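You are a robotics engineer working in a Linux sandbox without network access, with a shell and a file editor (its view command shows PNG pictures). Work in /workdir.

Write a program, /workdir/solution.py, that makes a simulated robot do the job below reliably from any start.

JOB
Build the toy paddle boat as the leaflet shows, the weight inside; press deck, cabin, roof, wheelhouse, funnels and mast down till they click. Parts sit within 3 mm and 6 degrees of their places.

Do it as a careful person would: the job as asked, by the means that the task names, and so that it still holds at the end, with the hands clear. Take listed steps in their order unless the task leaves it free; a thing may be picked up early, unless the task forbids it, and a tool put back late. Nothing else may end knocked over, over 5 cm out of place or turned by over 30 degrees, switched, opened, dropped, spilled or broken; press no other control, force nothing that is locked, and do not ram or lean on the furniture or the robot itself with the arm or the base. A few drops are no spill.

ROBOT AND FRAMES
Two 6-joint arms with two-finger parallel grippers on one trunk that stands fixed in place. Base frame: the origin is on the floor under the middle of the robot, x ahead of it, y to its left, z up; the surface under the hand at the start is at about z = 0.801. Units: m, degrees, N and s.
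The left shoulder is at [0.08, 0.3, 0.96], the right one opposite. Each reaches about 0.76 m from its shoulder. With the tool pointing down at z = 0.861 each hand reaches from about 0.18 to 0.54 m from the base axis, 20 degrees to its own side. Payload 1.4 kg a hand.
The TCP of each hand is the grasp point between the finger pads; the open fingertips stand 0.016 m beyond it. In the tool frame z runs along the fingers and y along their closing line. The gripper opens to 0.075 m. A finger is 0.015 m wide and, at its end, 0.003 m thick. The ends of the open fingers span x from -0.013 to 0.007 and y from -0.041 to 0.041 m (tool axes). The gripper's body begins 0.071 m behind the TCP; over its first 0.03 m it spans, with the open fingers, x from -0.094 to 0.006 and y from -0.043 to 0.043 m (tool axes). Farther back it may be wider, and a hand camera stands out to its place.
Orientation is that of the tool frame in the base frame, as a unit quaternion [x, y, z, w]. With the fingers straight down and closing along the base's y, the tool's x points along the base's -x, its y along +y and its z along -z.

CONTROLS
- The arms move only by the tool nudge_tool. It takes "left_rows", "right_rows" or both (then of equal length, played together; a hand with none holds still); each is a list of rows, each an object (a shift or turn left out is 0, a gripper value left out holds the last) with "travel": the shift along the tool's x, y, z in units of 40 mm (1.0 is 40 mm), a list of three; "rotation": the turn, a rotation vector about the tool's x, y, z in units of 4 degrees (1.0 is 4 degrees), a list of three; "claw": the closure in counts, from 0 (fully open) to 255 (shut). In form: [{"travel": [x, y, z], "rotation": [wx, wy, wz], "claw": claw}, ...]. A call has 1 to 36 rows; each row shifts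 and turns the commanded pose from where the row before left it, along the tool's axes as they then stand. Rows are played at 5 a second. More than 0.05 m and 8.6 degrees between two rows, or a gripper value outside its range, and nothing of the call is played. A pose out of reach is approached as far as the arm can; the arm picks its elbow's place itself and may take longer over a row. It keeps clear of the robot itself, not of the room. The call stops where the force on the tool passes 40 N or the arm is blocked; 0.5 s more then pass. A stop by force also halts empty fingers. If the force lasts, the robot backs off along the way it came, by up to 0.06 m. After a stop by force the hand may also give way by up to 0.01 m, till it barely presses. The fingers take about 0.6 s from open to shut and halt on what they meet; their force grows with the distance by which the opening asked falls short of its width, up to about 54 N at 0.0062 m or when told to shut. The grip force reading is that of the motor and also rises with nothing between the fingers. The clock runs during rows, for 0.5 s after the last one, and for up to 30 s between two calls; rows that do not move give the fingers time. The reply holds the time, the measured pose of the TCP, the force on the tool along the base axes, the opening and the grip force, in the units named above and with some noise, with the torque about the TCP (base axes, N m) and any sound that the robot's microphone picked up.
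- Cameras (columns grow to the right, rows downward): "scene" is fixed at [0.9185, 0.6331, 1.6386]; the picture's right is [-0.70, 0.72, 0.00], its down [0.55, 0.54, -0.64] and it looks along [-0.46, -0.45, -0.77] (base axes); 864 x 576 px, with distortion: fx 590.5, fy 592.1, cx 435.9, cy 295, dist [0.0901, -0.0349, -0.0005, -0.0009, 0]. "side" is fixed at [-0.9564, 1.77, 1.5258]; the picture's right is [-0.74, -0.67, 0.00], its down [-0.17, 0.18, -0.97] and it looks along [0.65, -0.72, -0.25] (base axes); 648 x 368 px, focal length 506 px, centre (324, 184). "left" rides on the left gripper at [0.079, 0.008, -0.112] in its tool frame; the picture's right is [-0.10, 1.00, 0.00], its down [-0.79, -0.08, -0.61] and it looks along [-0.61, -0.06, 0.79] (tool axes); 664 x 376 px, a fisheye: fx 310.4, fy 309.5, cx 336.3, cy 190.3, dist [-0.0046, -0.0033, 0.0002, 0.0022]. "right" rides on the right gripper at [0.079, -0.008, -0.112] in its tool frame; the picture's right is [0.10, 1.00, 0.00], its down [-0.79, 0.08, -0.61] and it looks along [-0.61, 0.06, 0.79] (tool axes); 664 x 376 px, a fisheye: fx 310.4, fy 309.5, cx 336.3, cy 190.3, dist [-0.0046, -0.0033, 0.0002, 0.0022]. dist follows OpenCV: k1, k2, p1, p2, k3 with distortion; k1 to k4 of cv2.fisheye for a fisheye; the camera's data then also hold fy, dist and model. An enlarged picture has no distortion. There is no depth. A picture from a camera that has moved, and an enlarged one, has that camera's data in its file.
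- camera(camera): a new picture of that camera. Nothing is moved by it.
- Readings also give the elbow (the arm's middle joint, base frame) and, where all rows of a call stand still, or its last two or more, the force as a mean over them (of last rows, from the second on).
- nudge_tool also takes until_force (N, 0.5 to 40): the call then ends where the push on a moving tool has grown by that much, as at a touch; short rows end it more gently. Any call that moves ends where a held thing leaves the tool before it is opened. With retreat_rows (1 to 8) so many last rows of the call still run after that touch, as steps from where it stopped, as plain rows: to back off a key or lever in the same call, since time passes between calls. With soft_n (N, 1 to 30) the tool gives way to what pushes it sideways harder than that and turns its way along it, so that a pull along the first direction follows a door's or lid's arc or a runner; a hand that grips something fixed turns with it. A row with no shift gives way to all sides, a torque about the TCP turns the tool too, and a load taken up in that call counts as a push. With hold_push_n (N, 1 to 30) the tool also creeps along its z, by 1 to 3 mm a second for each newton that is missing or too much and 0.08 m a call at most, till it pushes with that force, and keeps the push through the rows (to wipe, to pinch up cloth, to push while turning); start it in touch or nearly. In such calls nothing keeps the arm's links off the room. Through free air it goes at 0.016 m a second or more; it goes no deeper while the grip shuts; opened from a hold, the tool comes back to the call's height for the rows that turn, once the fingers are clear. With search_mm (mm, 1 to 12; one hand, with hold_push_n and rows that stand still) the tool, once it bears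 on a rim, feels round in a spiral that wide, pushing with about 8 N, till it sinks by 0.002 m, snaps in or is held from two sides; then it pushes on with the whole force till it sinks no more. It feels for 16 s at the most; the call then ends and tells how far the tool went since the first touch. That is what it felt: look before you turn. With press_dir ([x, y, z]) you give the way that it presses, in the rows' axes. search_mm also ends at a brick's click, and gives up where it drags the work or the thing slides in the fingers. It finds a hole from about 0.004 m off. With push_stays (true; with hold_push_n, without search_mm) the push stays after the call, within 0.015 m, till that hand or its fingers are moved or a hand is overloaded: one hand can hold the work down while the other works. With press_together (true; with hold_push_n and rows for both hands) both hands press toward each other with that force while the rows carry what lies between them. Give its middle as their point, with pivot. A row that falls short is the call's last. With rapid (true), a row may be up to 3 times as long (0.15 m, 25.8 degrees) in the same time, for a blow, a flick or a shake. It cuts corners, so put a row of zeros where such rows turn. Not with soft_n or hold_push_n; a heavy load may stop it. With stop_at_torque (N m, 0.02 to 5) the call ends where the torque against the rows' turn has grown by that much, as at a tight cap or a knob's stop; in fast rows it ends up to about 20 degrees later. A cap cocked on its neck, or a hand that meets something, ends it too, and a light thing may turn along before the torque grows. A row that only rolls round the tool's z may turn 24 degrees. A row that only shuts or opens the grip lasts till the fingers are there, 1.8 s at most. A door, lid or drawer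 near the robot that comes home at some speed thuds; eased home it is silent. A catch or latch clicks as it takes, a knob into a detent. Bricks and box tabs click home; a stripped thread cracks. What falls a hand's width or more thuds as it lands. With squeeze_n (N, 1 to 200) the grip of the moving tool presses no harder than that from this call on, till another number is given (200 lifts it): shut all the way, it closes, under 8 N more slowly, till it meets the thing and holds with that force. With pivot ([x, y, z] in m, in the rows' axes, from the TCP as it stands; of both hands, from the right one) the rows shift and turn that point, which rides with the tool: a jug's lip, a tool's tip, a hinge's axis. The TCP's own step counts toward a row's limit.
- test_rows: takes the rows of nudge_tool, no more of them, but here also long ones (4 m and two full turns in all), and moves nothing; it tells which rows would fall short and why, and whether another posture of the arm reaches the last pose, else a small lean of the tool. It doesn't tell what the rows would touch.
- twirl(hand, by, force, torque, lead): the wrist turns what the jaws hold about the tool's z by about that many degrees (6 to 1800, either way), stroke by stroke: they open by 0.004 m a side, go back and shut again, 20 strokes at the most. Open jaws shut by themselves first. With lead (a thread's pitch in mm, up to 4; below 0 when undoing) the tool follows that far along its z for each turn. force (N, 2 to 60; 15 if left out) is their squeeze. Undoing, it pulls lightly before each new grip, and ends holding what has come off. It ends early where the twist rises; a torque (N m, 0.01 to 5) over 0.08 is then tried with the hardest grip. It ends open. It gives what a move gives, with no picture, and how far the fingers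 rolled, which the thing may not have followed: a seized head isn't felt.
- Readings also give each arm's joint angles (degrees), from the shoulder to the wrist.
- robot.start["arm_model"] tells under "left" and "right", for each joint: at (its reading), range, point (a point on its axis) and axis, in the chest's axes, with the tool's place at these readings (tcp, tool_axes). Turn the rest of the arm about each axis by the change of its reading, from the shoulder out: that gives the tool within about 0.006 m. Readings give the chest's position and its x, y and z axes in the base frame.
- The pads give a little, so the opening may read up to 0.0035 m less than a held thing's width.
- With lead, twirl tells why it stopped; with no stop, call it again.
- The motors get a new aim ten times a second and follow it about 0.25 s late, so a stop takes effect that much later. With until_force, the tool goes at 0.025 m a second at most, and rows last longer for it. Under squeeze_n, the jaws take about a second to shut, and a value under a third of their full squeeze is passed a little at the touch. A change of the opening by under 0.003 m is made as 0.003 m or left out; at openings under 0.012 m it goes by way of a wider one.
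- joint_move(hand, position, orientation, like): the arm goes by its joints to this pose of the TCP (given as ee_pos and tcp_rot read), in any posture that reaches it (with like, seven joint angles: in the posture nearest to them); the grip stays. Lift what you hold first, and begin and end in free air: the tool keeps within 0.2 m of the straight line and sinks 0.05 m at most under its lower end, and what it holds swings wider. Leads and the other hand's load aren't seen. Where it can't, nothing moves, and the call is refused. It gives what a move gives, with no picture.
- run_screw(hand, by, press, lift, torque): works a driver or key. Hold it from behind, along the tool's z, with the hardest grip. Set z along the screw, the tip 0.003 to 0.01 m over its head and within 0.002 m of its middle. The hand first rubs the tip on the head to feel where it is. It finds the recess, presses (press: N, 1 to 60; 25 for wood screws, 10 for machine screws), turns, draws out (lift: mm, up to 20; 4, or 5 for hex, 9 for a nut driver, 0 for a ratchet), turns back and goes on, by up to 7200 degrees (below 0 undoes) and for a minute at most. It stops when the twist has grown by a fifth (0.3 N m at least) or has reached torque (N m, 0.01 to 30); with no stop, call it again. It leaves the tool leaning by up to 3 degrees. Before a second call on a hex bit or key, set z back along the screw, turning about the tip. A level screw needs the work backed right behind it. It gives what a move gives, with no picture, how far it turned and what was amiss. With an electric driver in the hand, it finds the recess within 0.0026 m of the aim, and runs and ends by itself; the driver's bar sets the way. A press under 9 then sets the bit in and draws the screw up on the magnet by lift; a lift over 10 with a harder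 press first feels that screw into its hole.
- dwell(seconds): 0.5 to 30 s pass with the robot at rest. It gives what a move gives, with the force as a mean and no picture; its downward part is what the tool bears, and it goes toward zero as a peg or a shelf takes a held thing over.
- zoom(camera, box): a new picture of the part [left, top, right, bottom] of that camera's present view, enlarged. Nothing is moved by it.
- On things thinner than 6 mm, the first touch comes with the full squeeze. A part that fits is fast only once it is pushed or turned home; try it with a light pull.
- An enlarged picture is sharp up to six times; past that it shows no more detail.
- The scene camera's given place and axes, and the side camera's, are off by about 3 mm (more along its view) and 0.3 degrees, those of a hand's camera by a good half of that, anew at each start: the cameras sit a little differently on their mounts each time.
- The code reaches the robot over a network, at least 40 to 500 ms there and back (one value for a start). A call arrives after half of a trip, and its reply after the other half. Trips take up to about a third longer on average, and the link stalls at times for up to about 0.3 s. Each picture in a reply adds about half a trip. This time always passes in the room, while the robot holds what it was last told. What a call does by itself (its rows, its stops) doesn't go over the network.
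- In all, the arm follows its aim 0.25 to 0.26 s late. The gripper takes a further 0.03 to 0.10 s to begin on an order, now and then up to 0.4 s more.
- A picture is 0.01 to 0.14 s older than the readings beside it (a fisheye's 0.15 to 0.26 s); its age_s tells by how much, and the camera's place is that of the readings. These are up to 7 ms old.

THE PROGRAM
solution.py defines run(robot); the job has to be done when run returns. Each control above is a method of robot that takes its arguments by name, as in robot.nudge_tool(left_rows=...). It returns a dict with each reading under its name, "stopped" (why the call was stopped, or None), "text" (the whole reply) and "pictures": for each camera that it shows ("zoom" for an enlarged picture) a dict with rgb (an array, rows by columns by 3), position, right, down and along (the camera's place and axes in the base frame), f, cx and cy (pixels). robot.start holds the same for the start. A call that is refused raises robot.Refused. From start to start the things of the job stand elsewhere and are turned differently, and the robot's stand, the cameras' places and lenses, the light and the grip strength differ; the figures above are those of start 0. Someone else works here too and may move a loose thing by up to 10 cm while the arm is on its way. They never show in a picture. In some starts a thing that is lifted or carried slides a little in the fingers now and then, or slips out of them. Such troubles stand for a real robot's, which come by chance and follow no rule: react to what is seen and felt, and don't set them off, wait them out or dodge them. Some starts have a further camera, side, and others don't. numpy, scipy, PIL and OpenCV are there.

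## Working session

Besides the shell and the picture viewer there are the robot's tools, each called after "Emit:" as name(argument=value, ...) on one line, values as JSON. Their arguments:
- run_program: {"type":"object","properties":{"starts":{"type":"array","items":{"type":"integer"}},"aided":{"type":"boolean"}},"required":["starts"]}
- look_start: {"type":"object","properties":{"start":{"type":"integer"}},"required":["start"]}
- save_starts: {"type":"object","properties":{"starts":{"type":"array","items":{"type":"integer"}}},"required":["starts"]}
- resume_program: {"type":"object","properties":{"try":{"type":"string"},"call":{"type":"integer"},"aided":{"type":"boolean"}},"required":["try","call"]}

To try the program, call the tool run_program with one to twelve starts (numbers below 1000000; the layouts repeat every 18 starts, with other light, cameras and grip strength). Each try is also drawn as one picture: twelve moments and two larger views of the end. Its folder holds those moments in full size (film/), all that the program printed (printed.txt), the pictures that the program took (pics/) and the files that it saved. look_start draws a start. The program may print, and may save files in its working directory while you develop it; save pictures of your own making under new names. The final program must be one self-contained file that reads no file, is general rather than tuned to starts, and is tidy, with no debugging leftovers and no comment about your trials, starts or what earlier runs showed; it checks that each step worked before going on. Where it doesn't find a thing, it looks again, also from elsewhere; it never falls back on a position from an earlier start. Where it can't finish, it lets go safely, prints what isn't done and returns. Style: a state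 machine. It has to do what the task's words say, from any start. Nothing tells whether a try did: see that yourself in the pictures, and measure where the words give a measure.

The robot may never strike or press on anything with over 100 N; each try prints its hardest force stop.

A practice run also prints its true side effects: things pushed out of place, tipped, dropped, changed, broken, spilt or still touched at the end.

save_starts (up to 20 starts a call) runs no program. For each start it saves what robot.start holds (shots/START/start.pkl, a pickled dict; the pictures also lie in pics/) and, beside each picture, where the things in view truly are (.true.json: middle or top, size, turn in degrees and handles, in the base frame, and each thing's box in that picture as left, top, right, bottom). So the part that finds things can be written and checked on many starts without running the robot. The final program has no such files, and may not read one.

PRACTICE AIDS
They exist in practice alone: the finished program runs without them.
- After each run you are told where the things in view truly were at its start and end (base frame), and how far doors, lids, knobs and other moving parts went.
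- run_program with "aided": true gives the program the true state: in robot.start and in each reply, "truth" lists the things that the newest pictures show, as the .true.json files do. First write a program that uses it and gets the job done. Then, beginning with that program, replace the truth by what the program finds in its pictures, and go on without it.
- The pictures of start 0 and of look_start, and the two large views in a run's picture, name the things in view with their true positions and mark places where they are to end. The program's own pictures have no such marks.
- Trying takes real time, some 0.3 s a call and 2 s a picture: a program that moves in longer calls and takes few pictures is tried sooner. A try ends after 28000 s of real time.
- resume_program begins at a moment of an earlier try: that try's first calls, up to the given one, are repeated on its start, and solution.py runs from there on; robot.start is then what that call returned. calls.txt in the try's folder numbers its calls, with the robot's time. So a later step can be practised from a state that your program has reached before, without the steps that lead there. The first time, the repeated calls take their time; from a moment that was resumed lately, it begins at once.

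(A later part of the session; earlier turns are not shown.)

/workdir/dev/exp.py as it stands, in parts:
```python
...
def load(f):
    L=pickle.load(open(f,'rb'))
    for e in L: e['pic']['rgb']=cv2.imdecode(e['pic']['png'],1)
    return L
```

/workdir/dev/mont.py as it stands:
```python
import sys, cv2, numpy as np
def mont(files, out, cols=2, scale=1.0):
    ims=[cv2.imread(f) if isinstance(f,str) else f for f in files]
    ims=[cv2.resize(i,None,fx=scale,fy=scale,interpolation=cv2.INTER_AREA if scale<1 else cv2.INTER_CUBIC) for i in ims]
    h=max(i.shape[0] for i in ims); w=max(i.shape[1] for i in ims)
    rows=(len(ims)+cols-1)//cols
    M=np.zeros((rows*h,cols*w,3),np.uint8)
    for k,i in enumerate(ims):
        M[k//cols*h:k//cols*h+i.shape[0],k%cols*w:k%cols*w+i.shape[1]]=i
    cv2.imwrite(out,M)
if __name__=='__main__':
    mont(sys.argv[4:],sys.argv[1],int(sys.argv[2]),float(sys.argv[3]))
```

Emit:
run_program(starts=[3,4,5,6,7,8,9,10,11,12,16,17], aided=true)

```text
start 3: the program ran to its end; ended at 16 s after 32 calls; force stops 0; side effects: none; picture: runs/006_start3/film.png
truly, at the start (base frame, m): boat hull middle [0.411, -0.018, 0.837], turned -88.0 degrees; metal weight middle [0.321, 0.042, 0.82], turned -179.0 degrees; paddle wheel middle [0.35, 0.266, 0.831], turned -88.0 degrees; green flag middle [0.405, 0.14, 0.818], turned -126.0 degrees; life ring middle [0.302, 0.11, 0.814], turned -32.0 degrees; boat deck middle [0.45, 0.263, 0.819], turned -88.0 degrees; boat cabin middle [0.478, -0.203, 0.826], turned -88.0 degrees; cabin roof middle [0.506, -0.436, 0.823], turned 113.0 degrees; boat wheelhouse middle [0.409, -0.257, 0.824], turned 4.0 degrees; orange funnel middle [0.38, -0.434, 0.819], turned 85.0 degrees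; orange funnel middle [0.497, -0.128, 0.819], turned -80.0 degrees; boat mast middle [0.38, -0.391, 0.85], turned -88.0 degrees; spare toothbrush head middle [0.561, 0.286, 0.839], turned -88.0 degrees; spare toothbrush head middle [0.562, 0.256, 0.839], turned -88.0 degrees; tweezers middle [0.568, 0.362, 0.804], turned -8.0 degrees; dabber dish middle [0.593, -0.298, 0.892], slid to -0.0 (shut 0.0, open 0.004)
truly, at the end (base frame, m): boat hull middle [0.411, -0.018, 0.837], turned -88.0 degrees; metal weight middle [0.321, 0.042, 0.82], turned -179.0 degrees; paddle wheel middle [0.35, 0.266, 0.831], turned -88.0 degrees; green flag middle [0.405, 0.14, 0.818], turned -126.0 degrees; life ring middle [0.302, 0.11, 0.814], turned -32.0 degrees; boat deck middle [0.45, 0.263, 0.819], turned -88.0 degrees; boat cabin middle [0.478, -0.203, 0.826], turned -88.0 degrees; cabin roof middle [0.506, -0.436, 0.823], turned 113.0 degrees; boat wheelhouse middle [0.409, -0.257, 0.824], turned 4.0 degrees; orange funnel middle [0.38, -0.434, 0.819], turned 85.0 degrees; orange funnel middle [0.497, -0.128, 0.819], turned -80.0 degrees; boat mast middle [0.38, -0.391, 0.85], turned -88.0 degrees; boat work board middle [0.406, -0.02, 0.81], turned -88.0 degrees; spare toothbrush head middle [0.562, 0.256, 0.839], turned -88.0 degrees; boat leaflet middle [0.625, -0.012, 0.934], turned -88.0 degrees; spare toothbrush head middle [0.561, 0.286, 0.839], turned -88.0 degrees
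truly, parts that move: dabber dish slides from 0 (shut) to 4 (open) mm: -0 at the start, -0 to -0 on the way, -0 at the end

start 4: the program ran to its end; ended at 29 s after 32 calls; force stops 0; side effects: none; picture: runs/006_start4/film.png
truly, at the start (base frame, m): boat hull middle [0.415, -0.04, 0.839], turned -88.0 degrees; metal weight middle [0.356, 0.322, 0.823], turned -172.0 degrees; paddle wheel middle [0.347, 0.182, 0.834], turned -83.0 degrees; green flag middle [0.304, 0.119, 0.82], turned -169.0 degrees; life ring middle [0.506, -0.082, 0.817], turned 93.0 degrees; boat deck middle [0.447, 0.187, 0.821], turned -83.0 degrees; boat cabin middle [0.486, -0.279, 0.829], turned 172.0 degrees; cabin roof middle [0.513, -0.434, 0.826], turned -140.0 degrees; boat wheelhouse middle [0.319, -0.058, 0.827], turned 75.0 degrees; orange funnel middle [0.388, -0.446, 0.821], turned 37.0 degrees; orange funnel middle [0.436, -0.504, 0.821], turned 11.0 degrees; boat mast middle [0.432, -0.471, 0.852], turned -83.0 degrees; tweezers middle [0.556, 0.295, 0.807], turned -3.0 degrees; spare toothbrush head middle [0.555, 0.219, 0.842], turned -83.0 degrees; pacifier middle [0.542, 0.404, 0.827], turned -83.0 degrees; spare toothbrush head middle [0.558, 0.189, 0.842], turned -83.0 degrees
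truly, at the end (base frame, m): boat hull middle [0.415, -0.04, 0.839], turned -88.0 degrees; metal weight middle [0.356, 0.322, 0.823], turned -172.0 degrees; paddle wheel middle [0.347, 0.182, 0.834], turned -83.0 degrees; green flag middle [0.304, 0.119, 0.82], turned -169.0 degrees; life ring middle [0.506, -0.082, 0.817], turned 93.0 degrees; boat deck middle [0.447, 0.187, 0.821], turned -83.0 degrees; boat cabin middle [0.486, -0.279, 0.829], turned 172.0 degrees; cabin roof middle [0.513, -0.434, 0.826], turned -140.0 degrees; boat wheelhouse middle [0.319, -0.058, 0.827], turned 75.0 degrees; orange funnel middle [0.388, -0.446, 0.821], turned 37.0 degrees; orange funnel middle [0.436, -0.504, 0.821], turned 11.0 degrees; boat mast middle [0.432, -0.471, 0.852], turned -83.0 degrees; boat work board middle [0.426, -0.099, 0.812], turned -83.0 degrees; spare toothbrush head middle [0.555, 0.219, 0.842], turned -83.0 degrees; boat leaflet middle [0.644, -0.072, 0.936], turned -83.0 degrees; tweezers middle [0.556, 0.295, 0.807], turned -3.0 degrees
truly, parts that move: dabber dish slides from 0 (shut) to 4 (open) mm: -0 at the start, -0 to -0 on the way, -0 at the end

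start 5: the program ran to its end; ended at 13 s after 32 calls; force stops 0; side effects: none; picture: runs/006_start5/film.png
truly, at the start (base frame, m): boat hull middle [0.347, -0.153, 0.831], turned -57.0 degrees; metal weight middle [0.321, 0.093, 0.814], turned 52.0 degrees; paddle wheel middle [0.327, 0.156, 0.825], turned -93.0 degrees; green flag middle [0.385, 0.278, 0.812], turned 51.0 degrees; life ring middle [0.396, 0.008, 0.808], turned -173.0 degrees; boat deck middle [0.426, 0.144, 0.813], turned -93.0 degrees; boat cabin middle [0.394, -0.352, 0.82], turned -48.0 degrees; cabin roof middle [0.362, -0.539, 0.817], turned -102.0 degrees; boat wheelhouse middle [0.31, 0.003, 0.818], turned -115.0 degrees; orange funnel middle [0.251, -0.435, 0.813], turned -70.0 degrees; orange funnel middle [0.263, -0.517, 0.813], turned 4.0 degrees; boat mast middle [0.298, -0.502, 0.844], turned -93.0 degrees; dabber dish middle [0.518, -0.428, 0.885], slid to -0.0 (shut 0.0, open 0.004); boat work board middle [0.357, -0.134, 0.804], turned -93.0 degrees; polish remover dabber middle [0.518, -0.428, 0.837], turned -93.0 degrees; pacifier middle [0.558, 0.341, 0.818], turned -93.0 degrees
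truly, at the end (base frame, m): boat hull middle [0.347, -0.153, 0.831], turned -57.0 degrees; metal weight middle [0.321, 0.093, 0.814], turned 52.0 degrees; paddle wheel middle [0.327, 0.156, 0.825], turned -93.0 degrees; green flag middle [0.385, 0.278, 0.812], turned 51.0 degrees; life ring middle [0.396, 0.008, 0.808], turned -173.0 degrees; boat deck middle [0.426, 0.144, 0.813], turned -93.0 degrees; boat cabin middle [0.394, -0.352, 0.82], turned -48.0 degrees; cabin roof middle [0.362, -0.539, 0.817], turned -102.0 degrees; boat wheelhouse middle [0.31, 0.003, 0.818], turned -115.0 degrees; orange funnel middle [0.251, -0.435, 0.813], turned -70.0 degrees; orange funnel middle [0.263, -0.517, 0.813], turned 4.0 degrees; boat mast middle [0.298, -0.502, 0.844], turned -93.0 degrees; boat work board middle [0.357, -0.134, 0.804], turned -93.0 degrees; spare toothbrush head middle [0.537, 0.127, 0.833], turned -93.0 degrees; boat leaflet middle [0.575, -0.146, 0.928], turned -93.0 degrees; spare toothbrush head middle [0.538, 0.157, 0.833], turned -93.0 degrees
truly, parts that move: dabber dish slides from 0 (shut) to 4 (open) mm: -0 at the start, -0 to -0 on the way, -0 at the end

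start 6: the program ran to its end; ended at 21 s after 32 calls; force stops 0; side effects: none; picture: runs/006_start6/film.png
truly, at the start (base frame, m): boat hull middle [0.446, -0.027, 0.834], turned -96.0 degrees; metal weight middle [0.39, 0.135, 0.817], turned 61.0 degrees; paddle wheel middle [0.428, 0.263, 0.828], turned -96.0 degrees; green flag middle [0.545, 0.092, 0.815], turned -23.0 degrees; life ring middle [0.361, 0.075, 0.811], turned -137.0 degrees; boat deck middle [0.527, 0.245, 0.816], turned -96.0 degrees; boat cabin middle [0.309, -0.409, 0.823], turned -98.0 degrees; cabin roof middle [0.38, -0.246, 0.82], turned -127.0 degrees; boat wheelhouse middle [0.36, -0.022, 0.821], turned -151.0 degrees; orange funnel middle [0.506, -0.083, 0.816], turned 132.0 degrees; orange funnel middle [0.542, -0.428, 0.808], turned -178.0 degrees; boat mast middle [0.36, -0.392, 0.847], turned -96.0 degrees; dabber dish middle [0.584, -0.331, 0.889], slid to -0.0 (shut 0.0, open 0.004); polish remover dabber middle [0.584, -0.331, 0.84], turned -96.0 degrees; gel pot lid middle [0.571, -0.441, 0.825], turned -96.0 degrees; gel polish pot middle [0.571, -0.441, 0.809], turned -96.0 degrees
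truly, at the end (base frame, m): boat hull middle [0.446, -0.027, 0.834], turned -96.0 degrees; metal weight middle [0.39, 0.135, 0.817], turned 61.0 degrees; paddle wheel middle [0.428, 0.263, 0.828], turned -96.0 degrees; green flag middle [0.545, 0.092, 0.815], turned -23.0 degrees; life ring middle [0.361, 0.075, 0.811], turned -137.0 degrees; boat deck middle [0.527, 0.245, 0.816], turned -96.0 degrees; boat cabin middle [0.309, -0.409, 0.823], turned -98.0 degrees; cabin roof middle [0.38, -0.246, 0.82], turned -127.0 degrees; boat wheelhouse middle [0.36, -0.022, 0.821], turned -151.0 degrees; orange funnel middle [0.506, -0.083, 0.816], turned 132.0 degrees; orange funnel middle [0.542, -0.428, 0.808], turned -178.0 degrees; boat mast middle [0.36, -0.392, 0.847], turned -96.0 degrees; boat work board middle [0.441, -0.028, 0.807], turned -96.0 degrees; dabber dish middle [0.584, -0.331, 0.889], slid to -0.0 (shut 0.0, open 0.004); spare toothbrush head middle [0.636, 0.221, 0.836], turned -96.0 degrees; polish remover dabber middle [0.584, -0.331, 0.84], turned -96.0 degrees
truly, parts that move: dabber dish slides from 0 (shut) to 4 (open) mm: -0 at the start, -0 to -0 on the way, -0 at the end

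start 7: the program ran to its end; ended at 31 s after 32 calls; force stops 0; side effects: none; picture: runs/006_start7/film.png
truly, at the start (base frame, m): boat hull middle [0.545, -0.077, 0.826], turned -72.0 degrees; metal weight middle [0.423, -0.064, 0.81], turned -102.0 degrees; paddle wheel middle [0.413, 0.226, 0.821], turned -168.0 degrees; green flag middle [0.416, 0.326, 0.807], turned -99.0 degrees; life ring middle [0.421, 0.032, 0.804], turned -166.0 degrees; boat deck middle [0.532, 0.222, 0.808], turned -82.0 degrees; boat cabin middle [0.545, -0.251, 0.816], turned 4.0 degrees; cabin roof middle [0.582, -0.381, 0.813], turned -88.0 degrees; boat wheelhouse middle [0.432, -0.139, 0.814], turned -30.0 degrees; orange funnel middle [0.485, -0.342, 0.808], turned -69.0 degrees; orange funnel middle [0.54, -0.469, 0.808], turned 169.0 degrees; boat mast middle [0.479, -0.444, 0.839], turned -88.0 degrees; spare toothbrush head middle [0.666, 0.232, 0.829], turned -88.0 degrees; spare toothbrush head middle [0.667, 0.202, 0.829], turned -88.0 degrees; tweezers middle [0.674, 0.308, 0.794], turned -8.0 degrees; pacifier middle [0.67, 0.417, 0.814], turned -88.0 degrees
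truly, at the end (base frame, m): boat hull middle [0.545, -0.077, 0.826], turned -72.0 degrees; metal weight middle [0.423, -0.064, 0.81], turned -102.0 degrees; paddle wheel middle [0.413, 0.226, 0.821], turned -168.0 degrees; green flag middle [0.416, 0.326, 0.807], turned -99.0 degrees; life ring middle [0.421, 0.032, 0.804], turned -166.0 degrees; boat deck middle [0.532, 0.222, 0.808], turned -82.0 degrees; boat cabin middle [0.545, -0.251, 0.816], turned 4.0 degrees; cabin roof middle [0.582, -0.381, 0.813], turned -88.0 degrees; boat wheelhouse middle [0.432, -0.139, 0.814], turned -30.0 degrees; orange funnel middle [0.485, -0.342, 0.808], turned -69.0 degrees; orange funnel middle [0.54, -0.469, 0.808], turned 169.0 degrees; boat mast middle [0.479, -0.444, 0.839], turned -88.0 degrees; boat work board middle [0.508, -0.073, 0.799], turned -88.0 degrees; spare toothbrush head middle [0.667, 0.202, 0.829], turned -88.0 degrees; spare toothbrush head middle [0.666, 0.232, 0.829], turned -88.0 degrees
truly, parts that move: dabber dish slides from 0 (shut) to 4 (open) mm: -0 at the start, -0 to -0 on the way, -0 at the end

start 8: the program ran to its end; ended at 18 s after 32 calls; force stops 0; side effects: none; picture: runs/006_start8/film.png
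truly, at the start (base frame, m): boat hull middle [0.543, -0.086, 0.836], turned 80.0 degrees; metal weight middle [0.496, 0.072, 0.82], turned -11.0 degrees; paddle wheel middle [0.43, 0.001, 0.831], turned -154.0 degrees; green flag middle [0.513, 0.345, 0.817], turned 17.0 degrees; life ring middle [0.489, 0.272, 0.814], turned 28.0 degrees; boat deck middle [0.598, 0.276, 0.818], turned -87.0 degrees; boat cabin middle [0.574, -0.258, 0.826], turned -93.0 degrees; cabin roof middle [0.555, -0.447, 0.823], turned 115.0 degrees; boat wheelhouse middle [0.47, -0.496, 0.824], turned -66.0 degrees; orange funnel middle [0.415, -0.295, 0.818], turned 83.0 degrees; orange funnel middle [0.421, -0.125, 0.818], turned -23.0 degrees; boat mast middle [0.46, -0.438, 0.849], turned -93.0 degrees; boat work board middle [0.517, -0.071, 0.809], turned -93.0 degrees; dabber dish middle [0.68, -0.363, 0.891], slid to -0.0 (shut 0.0, open 0.004); polish remover dabber middle [0.68, -0.363, 0.842], turned -93.0 degrees; spare toothbrush head middle [0.697, 0.221, 0.839], turned -93.0 degrees
truly, at the end (base frame, m): boat hull middle [0.543, -0.086, 0.836], turned 80.0 degrees; metal weight middle [0.496, 0.072, 0.82], turned -11.0 degrees; paddle wheel middle [0.43, 0.001, 0.831], turned -154.0 degrees; green flag middle [0.513, 0.345, 0.817], turned 17.0 degrees; life ring middle [0.489, 0.272, 0.814], turned 28.0 degrees; boat deck middle [0.598, 0.276, 0.818], turned -87.0 degrees; boat cabin middle [0.574, -0.258, 0.826], turned -93.0 degrees; cabin roof middle [0.555, -0.447, 0.823], turned 115.0 degrees; boat wheelhouse middle [0.47, -0.496, 0.824], turned -66.0 degrees; orange funnel middle [0.415, -0.295, 0.818], turned 83.0 degrees; orange funnel middle [0.421,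 -0.125, 0.818], turned -23.0 degrees; boat mast middle [0.46, -0.438, 0.849], turned -93.0 degrees; boat work board middle [0.517, -0.071, 0.809], turned -93.0 degrees
truly, parts that move: dabber dish slides from 0 (shut) to 4 (open) mm: -0 at the start, -0 to -0 on the way, -0 at the end

start 9: the program ran to its end; ended at 18 s after 32 calls; force stops 0; side effects: none; picture: runs/006_start9/film.png
truly, at the start (base frame, m): boat hull middle [0.494, -0.173, 0.843], turned -95.0 degrees; metal weight middle [0.436, -0.035, 0.827], turned -79.0 degrees; paddle wheel middle [0.545, 0.265, 0.834], turned 168.0 degrees; green flag middle [0.473, 0.054, 0.824], turned -54.0 degrees; life ring middle [0.418, 0.178, 0.821], turned -141.0 degrees; boat deck middle [0.57, 0.1, 0.825], turned -95.0 degrees; boat cabin middle [0.521, -0.325, 0.833], turned -10.0 degrees; cabin roof middle [0.546, -0.461, 0.83], turned -96.0 degrees; boat wheelhouse middle [0.419, -0.462, 0.831], turned 146.0 degrees; orange funnel middle [0.477, -0.561, 0.825], turned 164.0 degrees; orange funnel middle [0.473, -0.38, 0.825], turned -14.0 degrees; boat mast middle [0.414, -0.539, 0.856], turned -95.0 degrees; pacifier middle [0.71, 0.292, 0.831], turned -95.0 degrees; makeup drawer middle [0.636, 0.227, 0.666], slid to 0.0 (shut 0.0, open 0.425); tweezers middle [0.7, 0.183, 0.811], turned -15.0 degrees; spare toothbrush head middle [0.683, 0.108, 0.846], turned -95.0 degrees
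truly, at the end (base frame, m): boat hull middle [0.494, -0.173, 0.843], turned -95.0 degrees; metal weight middle [0.436, -0.035, 0.827], turned -79.0 degrees; paddle wheel middle [0.545, 0.265, 0.834], turned 168.0 degrees; green flag middle [0.473, 0.054, 0.824], turned -54.0 degrees; life ring middle [0.418, 0.178, 0.821], turned -141.0 degrees; boat deck middle [0.57, 0.1, 0.825], turned -95.0 degrees; boat cabin middle [0.521, -0.325, 0.833], turned -10.0 degrees; cabin roof middle [0.546, -0.461, 0.83], turned -96.0 degrees; boat wheelhouse middle [0.419, -0.462, 0.831], turned 146.0 degrees; orange funnel middle [0.477, -0.561, 0.825], turned 164.0 degrees; orange funnel middle [0.473, -0.38, 0.825], turned -14.0 degrees; boat mast middle [0.414, -0.539, 0.856], turned -95.0 degrees; boat work board middle [0.489, -0.175, 0.816], turned -95.0 degrees; spare toothbrush head middle [0.68, 0.078, 0.846], turned -95.0 degrees; spare toothbrush head middle [0.683, 0.108, 0.846], turned -95.0 degrees; boat leaflet middle [0.707, -0.195, 0.94], turned -95.0 degrees
truly, parts that move: makeup drawer slides from 0 (shut) to 425 (open) mm: 0 at the start, 0 to 0 on the way, 0 at the end; dabber dish slides from 0 (shut) to 4 (open) mm: -0 at the start, -0 to -0 on the way, -0 at the end

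start 10: the program ran to its end; ended at 20 s after 32 calls; force stops 0; side effects: none; picture: runs/006_start10/film.png
truly, at the start (base frame, m): boat hull middle [0.366, -0.069, 0.841], turned -107.0 degrees; metal weight middle [0.355, 0.223, 0.825], turned 150.0 degrees; paddle wheel middle [0.29, 0.301, 0.836], turned 151.0 degrees; green flag middle [0.339, 0.335, 0.81], turned -167.0 degrees; life ring middle [0.476, -0.094, 0.819], turned 15.0 degrees; boat deck middle [0.437, 0.177, 0.823], turned -87.0 degrees; boat cabin middle [0.453, -0.303, 0.831], turned -133.0 degrees; cabin roof middle [0.478, -0.434, 0.828], turned 137.0 degrees; boat wheelhouse middle [0.499, -0.519, 0.829], turned -74.0 degrees; orange funnel middle [0.47, -0.051, 0.823], turned 105.0 degrees; orange funnel middle [0.357, -0.243, 0.823], turned -166.0 degrees; boat mast middle [0.372, -0.477, 0.854], turned -87.0 degrees; tweezers middle [0.554, 0.277, 0.809], turned -7.0 degrees; spare toothbrush head middle [0.547, 0.201, 0.844], turned -87.0 degrees; pacifier middle [0.549, 0.387, 0.829], turned -87.0 degrees; spare toothbrush head middle [0.549, 0.172, 0.844], turned -87.0 degrees
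truly, at the end (base frame, m): boat hull middle [0.366, -0.069, 0.841], turned -107.0 degrees; metal weight middle [0.355, 0.223, 0.825], turned 150.0 degrees; paddle wheel middle [0.29, 0.301, 0.836], turned 151.0 degrees; green flag middle [0.339, 0.335, 0.81], turned -167.0 degrees; life ring middle [0.476, -0.094, 0.819], turned 15.0 degrees; boat deck middle [0.437, 0.177, 0.823], turned -87.0 degrees; boat cabin middle [0.453, -0.303, 0.831], turned -133.0 degrees; cabin roof middle [0.478, -0.434, 0.828], turned 137.0 degrees; boat wheelhouse middle [0.499, -0.519, 0.829], turned -74.0 degrees; orange funnel middle [0.47, -0.051, 0.823], turned 105.0 degrees; orange funnel middle [0.357, -0.243, 0.823], turned -166.0 degrees; boat mast middle [0.372, -0.477, 0.854], turned -87.0 degrees; boat work board middle [0.395, -0.106, 0.814], turned -87.0 degrees; spare toothbrush head middle [0.549, 0.172, 0.844], turned -87.0 degrees; spare toothbrush head middle [0.547, 0.201, 0.844], turned -87.0 degrees; boat leaflet middle [0.614, -0.096, 0.938], turned -87.0 degrees
truly, parts that move: dabber dish slides from 0 (shut) to 4 (open) mm: -0 at the start, -0 to -0 on the way, -0 at the end

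start 11: the program ran to its end; ended at 20 s after 32 calls; force stops 0; side effects: none; picture: runs/006_start11/film.png
truly, at the start (base frame, m): boat hull middle [0.473, -0.093, 0.845], turned -92.0 degrees; metal weight middle [0.436, 0.317, 0.829], turned -155.0 degrees; paddle wheel middle [0.428, 0.128, 0.839], turned -91.0 degrees; green flag middle [0.371, 0.074, 0.826], turned -84.0 degrees; life ring middle [0.394, -0.005, 0.823], turned 53.0 degrees; boat deck middle [0.53, 0.185, 0.827], turned -92.0 degrees; boat cabin middle [0.497, -0.402, 0.835], turned -92.0 degrees; cabin roof middle [0.396, -0.363, 0.832], turned -78.0 degrees; boat wheelhouse middle [0.468, -0.246, 0.833], turned -25.0 degrees; orange funnel middle [0.46, -0.541, 0.823], turned 94.0 degrees; orange funnel middle [0.566, -0.172, 0.827], turned -63.0 degrees; boat mast middle [0.418, -0.463, 0.858], turned -92.0 degrees; boat work board middle [0.467, -0.094, 0.818], turned -92.0 degrees; dabber dish middle [0.636, -0.384, 0.9], slid to -0.0 (shut 0.0, open 0.004); polish remover dabber middle [0.636, -0.384, 0.851], turned -92.0 degrees; tweezers middle [0.653, 0.276, 0.813], turned -12.0 degrees
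truly, at the end (base frame, m): boat hull middle [0.473, -0.093, 0.845], turned -92.0 degrees; metal weight middle [0.436, 0.317, 0.829], turned -155.0 degrees; paddle wheel middle [0.428, 0.128, 0.839], turned -91.0 degrees; green flag middle [0.371, 0.074, 0.826], turned -84.0 degrees; life ring middle [0.394, -0.005, 0.823], turned 53.0 degrees; boat deck middle [0.53, 0.185, 0.827], turned -92.0 degrees; boat cabin middle [0.497, -0.402, 0.835], turned -92.0 degrees; cabin roof middle [0.396, -0.363, 0.832], turned -78.0 degrees; boat wheelhouse middle [0.468, -0.246, 0.833], turned -25.0 degrees; orange funnel middle [0.46, -0.541, 0.823], turned 94.0 degrees; orange funnel middle [0.566, -0.172, 0.827], turned -63.0 degrees; boat mast middle [0.418, -0.463, 0.858], turned -92.0 degrees; boat work board middle [0.467, -0.094, 0.818], turned -92.0 degrees; spare toothbrush head middle [0.641, 0.171, 0.848], turned -92.0 degrees; boat leaflet middle [0.686, -0.1, 0.942], turned -92.0 degrees; spare toothbrush head middle [0.641, 0.201, 0.848], turned -92.0 degrees
truly, parts that move: dabber dish slides from 0 (shut) to 4 (open) mm: -0 at the start, -0 to -0 on the way, -0 at the end

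start 12: the program ran to its end; ended at 15 s after 32 calls; force stops 0; side effects: none; picture: runs/006_start12/film.png
truly, at the start (base frame, m): boat hull middle [0.406, -0.041, 0.841], turned -91.0 degrees; metal weight middle [0.302, 0.04, 0.825], turned 164.0 degrees; paddle wheel middle [0.32, 0.28, 0.835], turned -26.0 degrees; green flag middle [0.323, 0.386, 0.822], turned 17.0 degrees; life ring middle [0.479, 0.077, 0.819], turned -95.0 degrees; boat deck middle [0.462, 0.237, 0.823], turned -91.0 degrees; boat cabin middle [0.464, -0.242, 0.831], turned -177.0 degrees; cabin roof middle [0.455, -0.404, 0.828], turned 126.0 degrees; boat wheelhouse middle [0.29, -0.256, 0.829], turned 178.0 degrees; orange funnel middle [0.283, -0.328, 0.823], turned 63.0 degrees; orange funnel middle [0.385, -0.335, 0.823], turned 42.0 degrees; boat mast middle [0.354, -0.412, 0.854], turned -91.0 degrees; dabber dish middle [0.573, -0.343, 0.896], slid to -0.0 (shut 0.0, open 0.004); polish remover dabber middle [0.573, -0.343, 0.847], turned -91.0 degrees; spare toothbrush head middle [0.576, 0.242, 0.844], turned -91.0 degrees; spare toothbrush head middle [0.576, 0.212, 0.844], turned -91.0 degrees
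truly, at the end (base frame, m): boat hull middle [0.406, -0.041, 0.841], turned -91.0 degrees; metal weight middle [0.302, 0.04, 0.825], turned 164.0 degrees; paddle wheel middle [0.32, 0.28, 0.835], turned -26.0 degrees; green flag middle [0.323, 0.386, 0.822], turned 17.0 degrees; life ring middle [0.479, 0.077, 0.819], turned -95.0 degrees; boat deck middle [0.462, 0.237, 0.823], turned -91.0 degrees; boat cabin middle [0.464, -0.242, 0.831], turned -177.0 degrees; cabin roof middle [0.455, -0.404, 0.828], turned 126.0 degrees; boat wheelhouse middle [0.29, -0.256, 0.829], turned 178.0 degrees; orange funnel middle [0.283, -0.328, 0.823], turned 63.0 degrees; orange funnel middle [0.385, -0.335, 0.823], turned 42.0 degrees; boat mast middle [0.354, -0.412, 0.854], turned -91.0 degrees; boat work board middle [0.401, -0.042, 0.814], turned -91.0 degrees; boat leaflet middle [0.622, -0.059, 0.938], turned -91.0 degrees; spare toothbrush head middle [0.576, 0.212, 0.844], turned -91.0 degrees; spare toothbrush head middle [0.576, 0.242, 0.844], turned -91.0 degrees
truly, parts that move: dabber dish slides from 0 (shut) to 4 (open) mm: -0 at the start, -0 to -0 on the way, -0 at the end

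start 16: the program ran to its end; ended at 18 s after 32 calls; force stops 0; side effects: none; picture: runs/006_start16/film.png
truly, at the start (base frame, m): boat hull middle [0.391, 0.082, 0.845], turned -101.0 degrees; metal weight middle [0.292, 0.145, 0.828], turned -55.0 degrees; paddle wheel middle [0.328, 0.32, 0.839], turned -89.0 degrees; green flag middle [0.322, 0.451, 0.826], turned -3.0 degrees; life ring middle [0.265, 0.235, 0.822], turned -15.0 degrees; boat deck middle [0.428, 0.314, 0.827], turned -89.0 degrees; boat cabin middle [0.352, -0.181, 0.834], turned -167.0 degrees; cabin roof middle [0.452, -0.242, 0.831], turned -170.0 degrees; boat wheelhouse middle [0.354, -0.109, 0.832], turned 113.0 degrees; orange funnel middle [0.418, -0.059, 0.827], turned 163.0 degrees; orange funnel middle [0.285, -0.179, 0.827], turned 0.0 degrees; boat mast middle [0.345, -0.339, 0.858], turned -89.0 degrees; spare toothbrush head middle [0.539, 0.305, 0.847], turned -89.0 degrees; spare toothbrush head middle [0.539, 0.335, 0.847], turned -89.0 degrees; dabber dish middle [0.559, -0.25, 0.9], slid to -0.0 (shut 0.0, open 0.004); polish remover dabber middle [0.559, -0.25, 0.851], turned -89.0 degrees
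truly, at the end (base frame, m): boat hull middle [0.391, 0.082, 0.845], turned -101.0 degrees; metal weight middle [0.292, 0.145, 0.828], turned -55.0 degrees; paddle wheel middle [0.328, 0.32, 0.839], turned -89.0 degrees; green flag middle [0.322, 0.451, 0.826], turned -3.0 degrees; life ring middle [0.265, 0.235, 0.822], turned -15.0 degrees; boat deck middle [0.428, 0.314, 0.827], turned -89.0 degrees; boat cabin middle [0.352, -0.181, 0.834], turned -167.0 degrees; cabin roof middle [0.452, -0.242, 0.831], turned -170.0 degrees; boat wheelhouse middle [0.354, -0.109, 0.832], turned 113.0 degrees; orange funnel middle [0.418, -0.059, 0.827], turned 163.0 degrees; orange funnel middle [0.285, -0.179, 0.827], turned 0.0 degrees; boat mast middle [0.345, -0.339, 0.858], turned -89.0 degrees; boat work board middle [0.378, 0.032, 0.818], turned -89.0 degrees; dabber dish middle [0.559, -0.25, 0.9], slid to -0.0 (shut 0.0, open 0.004); boat leaflet middle [0.597, 0.036, 0.942], turned -89.0 degrees; polish remover dabber middle [0.559, -0.25, 0.851], turned -89.0 degrees
truly, parts that move: dabber dish slides from 0 (shut) to 4 (open) mm: -0 at the start, -0 to -0 on the way, -0 at the end

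start 17: the program ran to its end; ended at 20 s after 32 calls; force stops 0; side effects: none; picture: runs/006_start17/film.png
truly, at the start (base frame, m): boat hull middle [0.435, -0.136, 0.843], turned -112.0 degrees; metal weight middle [0.504, 0.317, 0.817], turned -172.0 degrees; paddle wheel middle [0.424, 0.239, 0.837], turned -110.0 degrees; green flag middle [0.376, 0.181, 0.824], turned -97.0 degrees; life ring middle [0.541, -0.107, 0.82], turned -96.0 degrees; boat deck middle [0.542, 0.137, 0.825], turned -96.0 degrees; boat cabin middle [0.443, -0.385, 0.832], turned -77.0 degrees; cabin roof middle [0.464, -0.526, 0.829], turned 92.0 degrees; boat wheelhouse middle [0.361, -0.421, 0.83], turned 141.0 degrees; orange funnel middle [0.344, -0.278, 0.824], turned 105.0 degrees; orange funnel middle [0.565, -0.527, 0.816], turned 131.0 degrees; boat mast middle [0.378, -0.5, 0.856], turned -96.0 degrees; pacifier middle [0.684, 0.327, 0.83], turned -96.0 degrees; tweezers middle [0.672, 0.218, 0.81], turned -16.0 degrees; spare toothbrush head middle [0.654, 0.144, 0.845], turned -96.0 degrees; makeup drawer middle [0.609, 0.263, 0.666], slid to 0.0 (shut 0.0, open 0.425)
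truly, at the end (base frame, m): boat hull middle [0.435, -0.136, 0.843], turned -112.0 degrees; metal weight middle [0.504, 0.317, 0.817], turned -172.0 degrees; paddle wheel middle [0.424, 0.239, 0.837], turned -110.0 degrees; green flag middle [0.376, 0.181, 0.824], turned -97.0 degrees; life ring middle [0.541, -0.107, 0.82], turned -96.0 degrees; boat deck middle [0.542, 0.137, 0.825], turned -96.0 degrees; boat cabin middle [0.443, -0.385, 0.832], turned -77.0 degrees; cabin roof middle [0.464, -0.526, 0.829], turned 92.0 degrees; boat wheelhouse middle [0.361, -0.421, 0.83], turned 141.0 degrees; orange funnel middle [0.344, -0.278, 0.824], turned 105.0 degrees; orange funnel middle [0.565, -0.527, 0.816], turned 131.0 degrees; boat mast middle [0.378, -0.5, 0.856], turned -96.0 degrees; boat work board middle [0.457, -0.136, 0.816], turned -96.0 degrees; boat leaflet middle [0.675, -0.16, 0.94], turned -96.0 degrees; spare toothbrush head middle [0.651, 0.114, 0.845], turned -96.0 degrees; spare toothbrush head middle [0.654, 0.144, 0.845], turned -96.0 degrees
truly, parts that move: makeup drawer slides from 0 (shut) to 425 (open) mm: 0 at the start, 0 to 0 on the way, 0 at the end; dabber dish slides from 0 (shut) to 4 (open) mm: -0 at the start, -0 to -0 on the way, -0 at the end
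```

```bash
cd /workdir; grep -h -E "STOP|UNREACH" runs/006*/out.txt; cat > dev/t1.py <<'EOF'
from exp import *
from mont import mont
import glob
def pics(tag,starts):
    out=[]
    for s in starts:
        for e in load(glob.glob(f'/workdir/runs/00[56]_start{s}/log.pkl')[0]):
            if e['tag']==tag: out.append(e['pic']['rgb'][:,:,::-1])
    return out
if __name__=='__main__':
    ims=[]
    for tag in ['boat wheelhouse','orange funnel','green flag','life ring','metal weight']:
        ims+=[i[288-130:288+130,432-130:432+130] for i in pics(tag,[1,2,3,5,7,11,6])][:7]
    mont(ims,'/workdir/v/a.png',7,1)
EOF
cd dev && python3 t1.py
```

```text
(no output)
```

View /workdir/v/a.png

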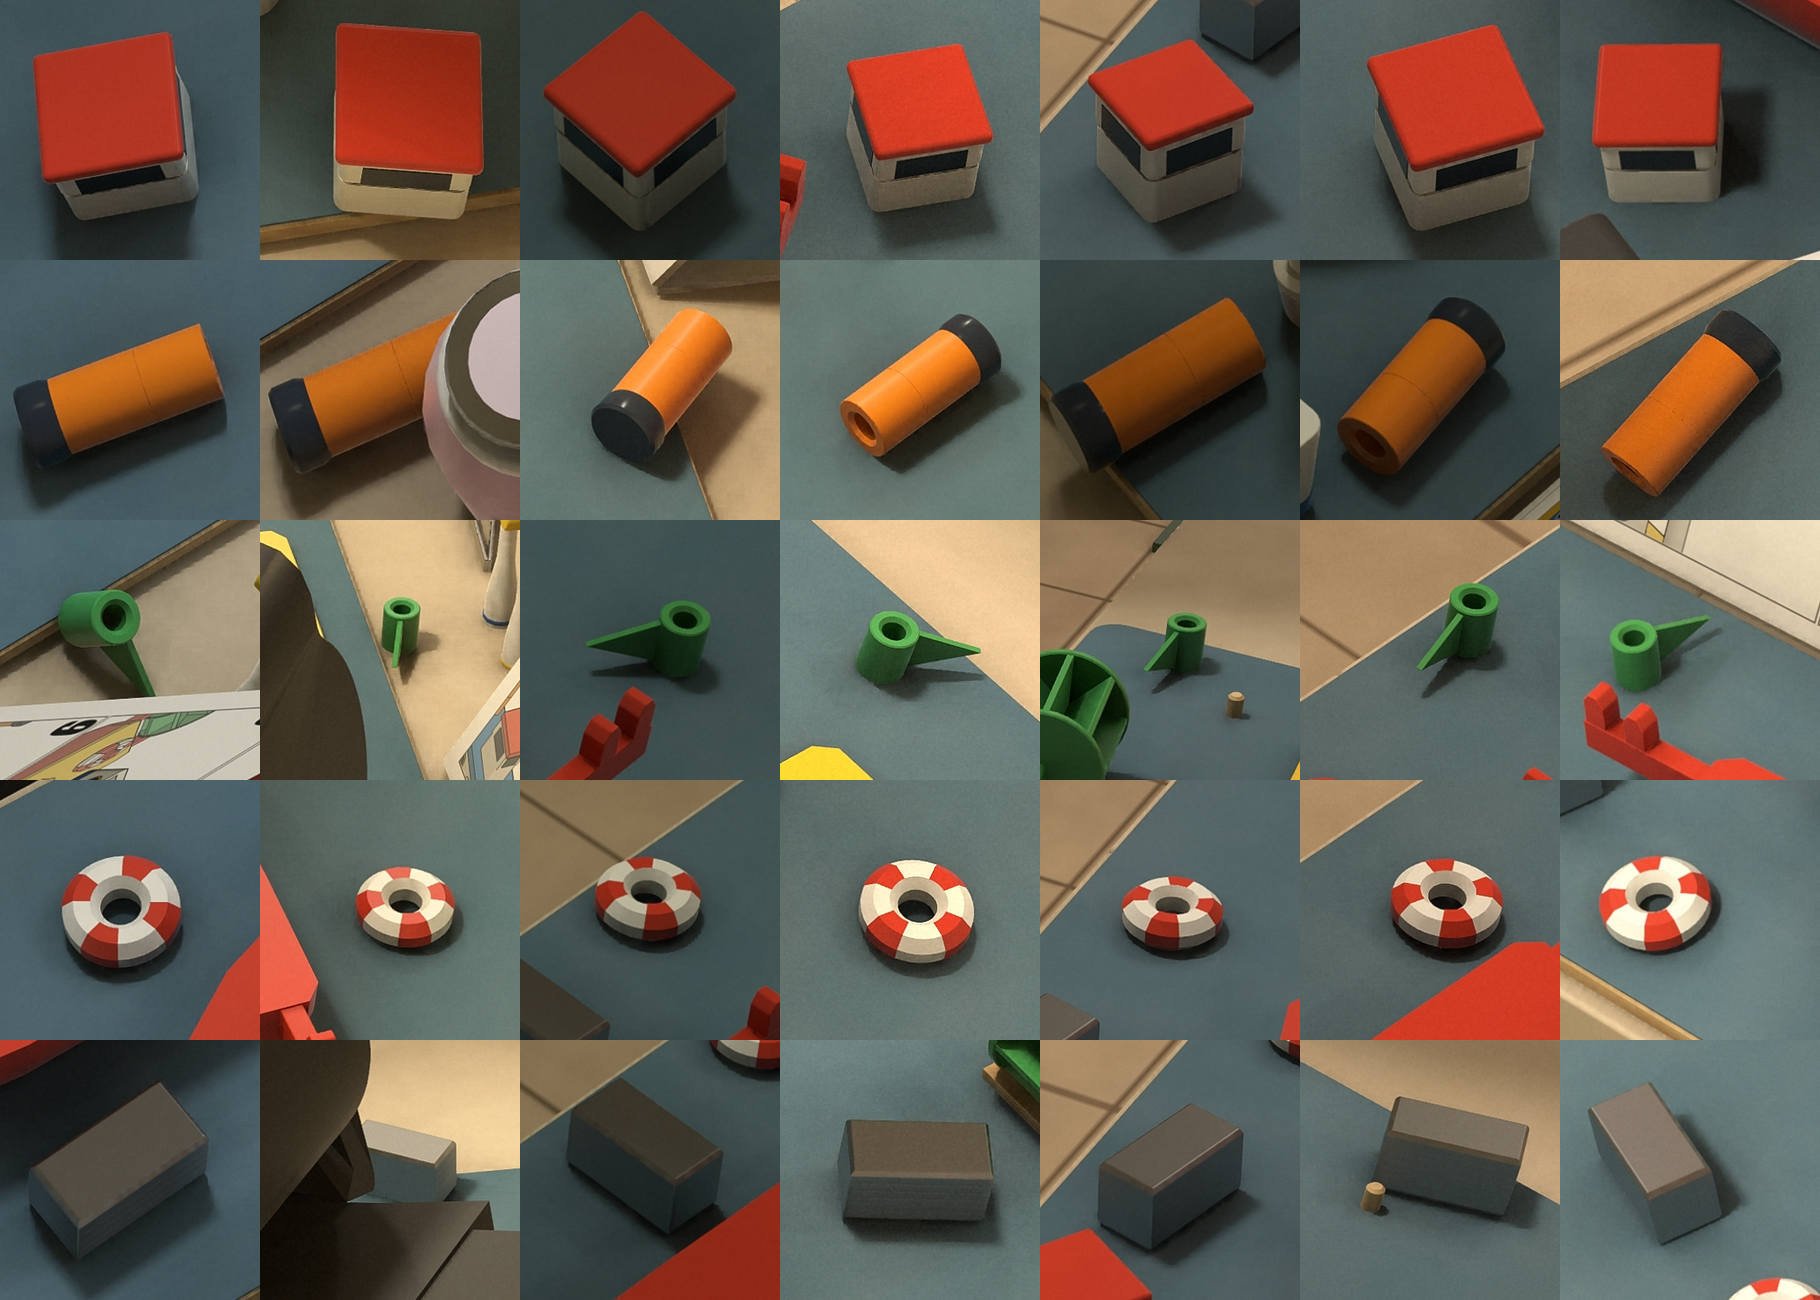

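```bash
cd /workdir
cat > dev/t2.py <<'EOF'
from t1 import *
ims=[]
for tag in ['boat cabin','cabin roof','boat mast','paddle wheel']:
    ims+=[i[288-200:288+200,432-220:432+220] for i in pics(tag,[1,7,11,5])][:4]
mont(ims,'/workdir/v/a.png',4,1)
mont(pics('boat deck',[1,5])+pics('boat hull',[1,7]),'/workdir/v/b.png',2,1)
EOF
cd dev; python3 t2.py
```

```text
(no output)
```

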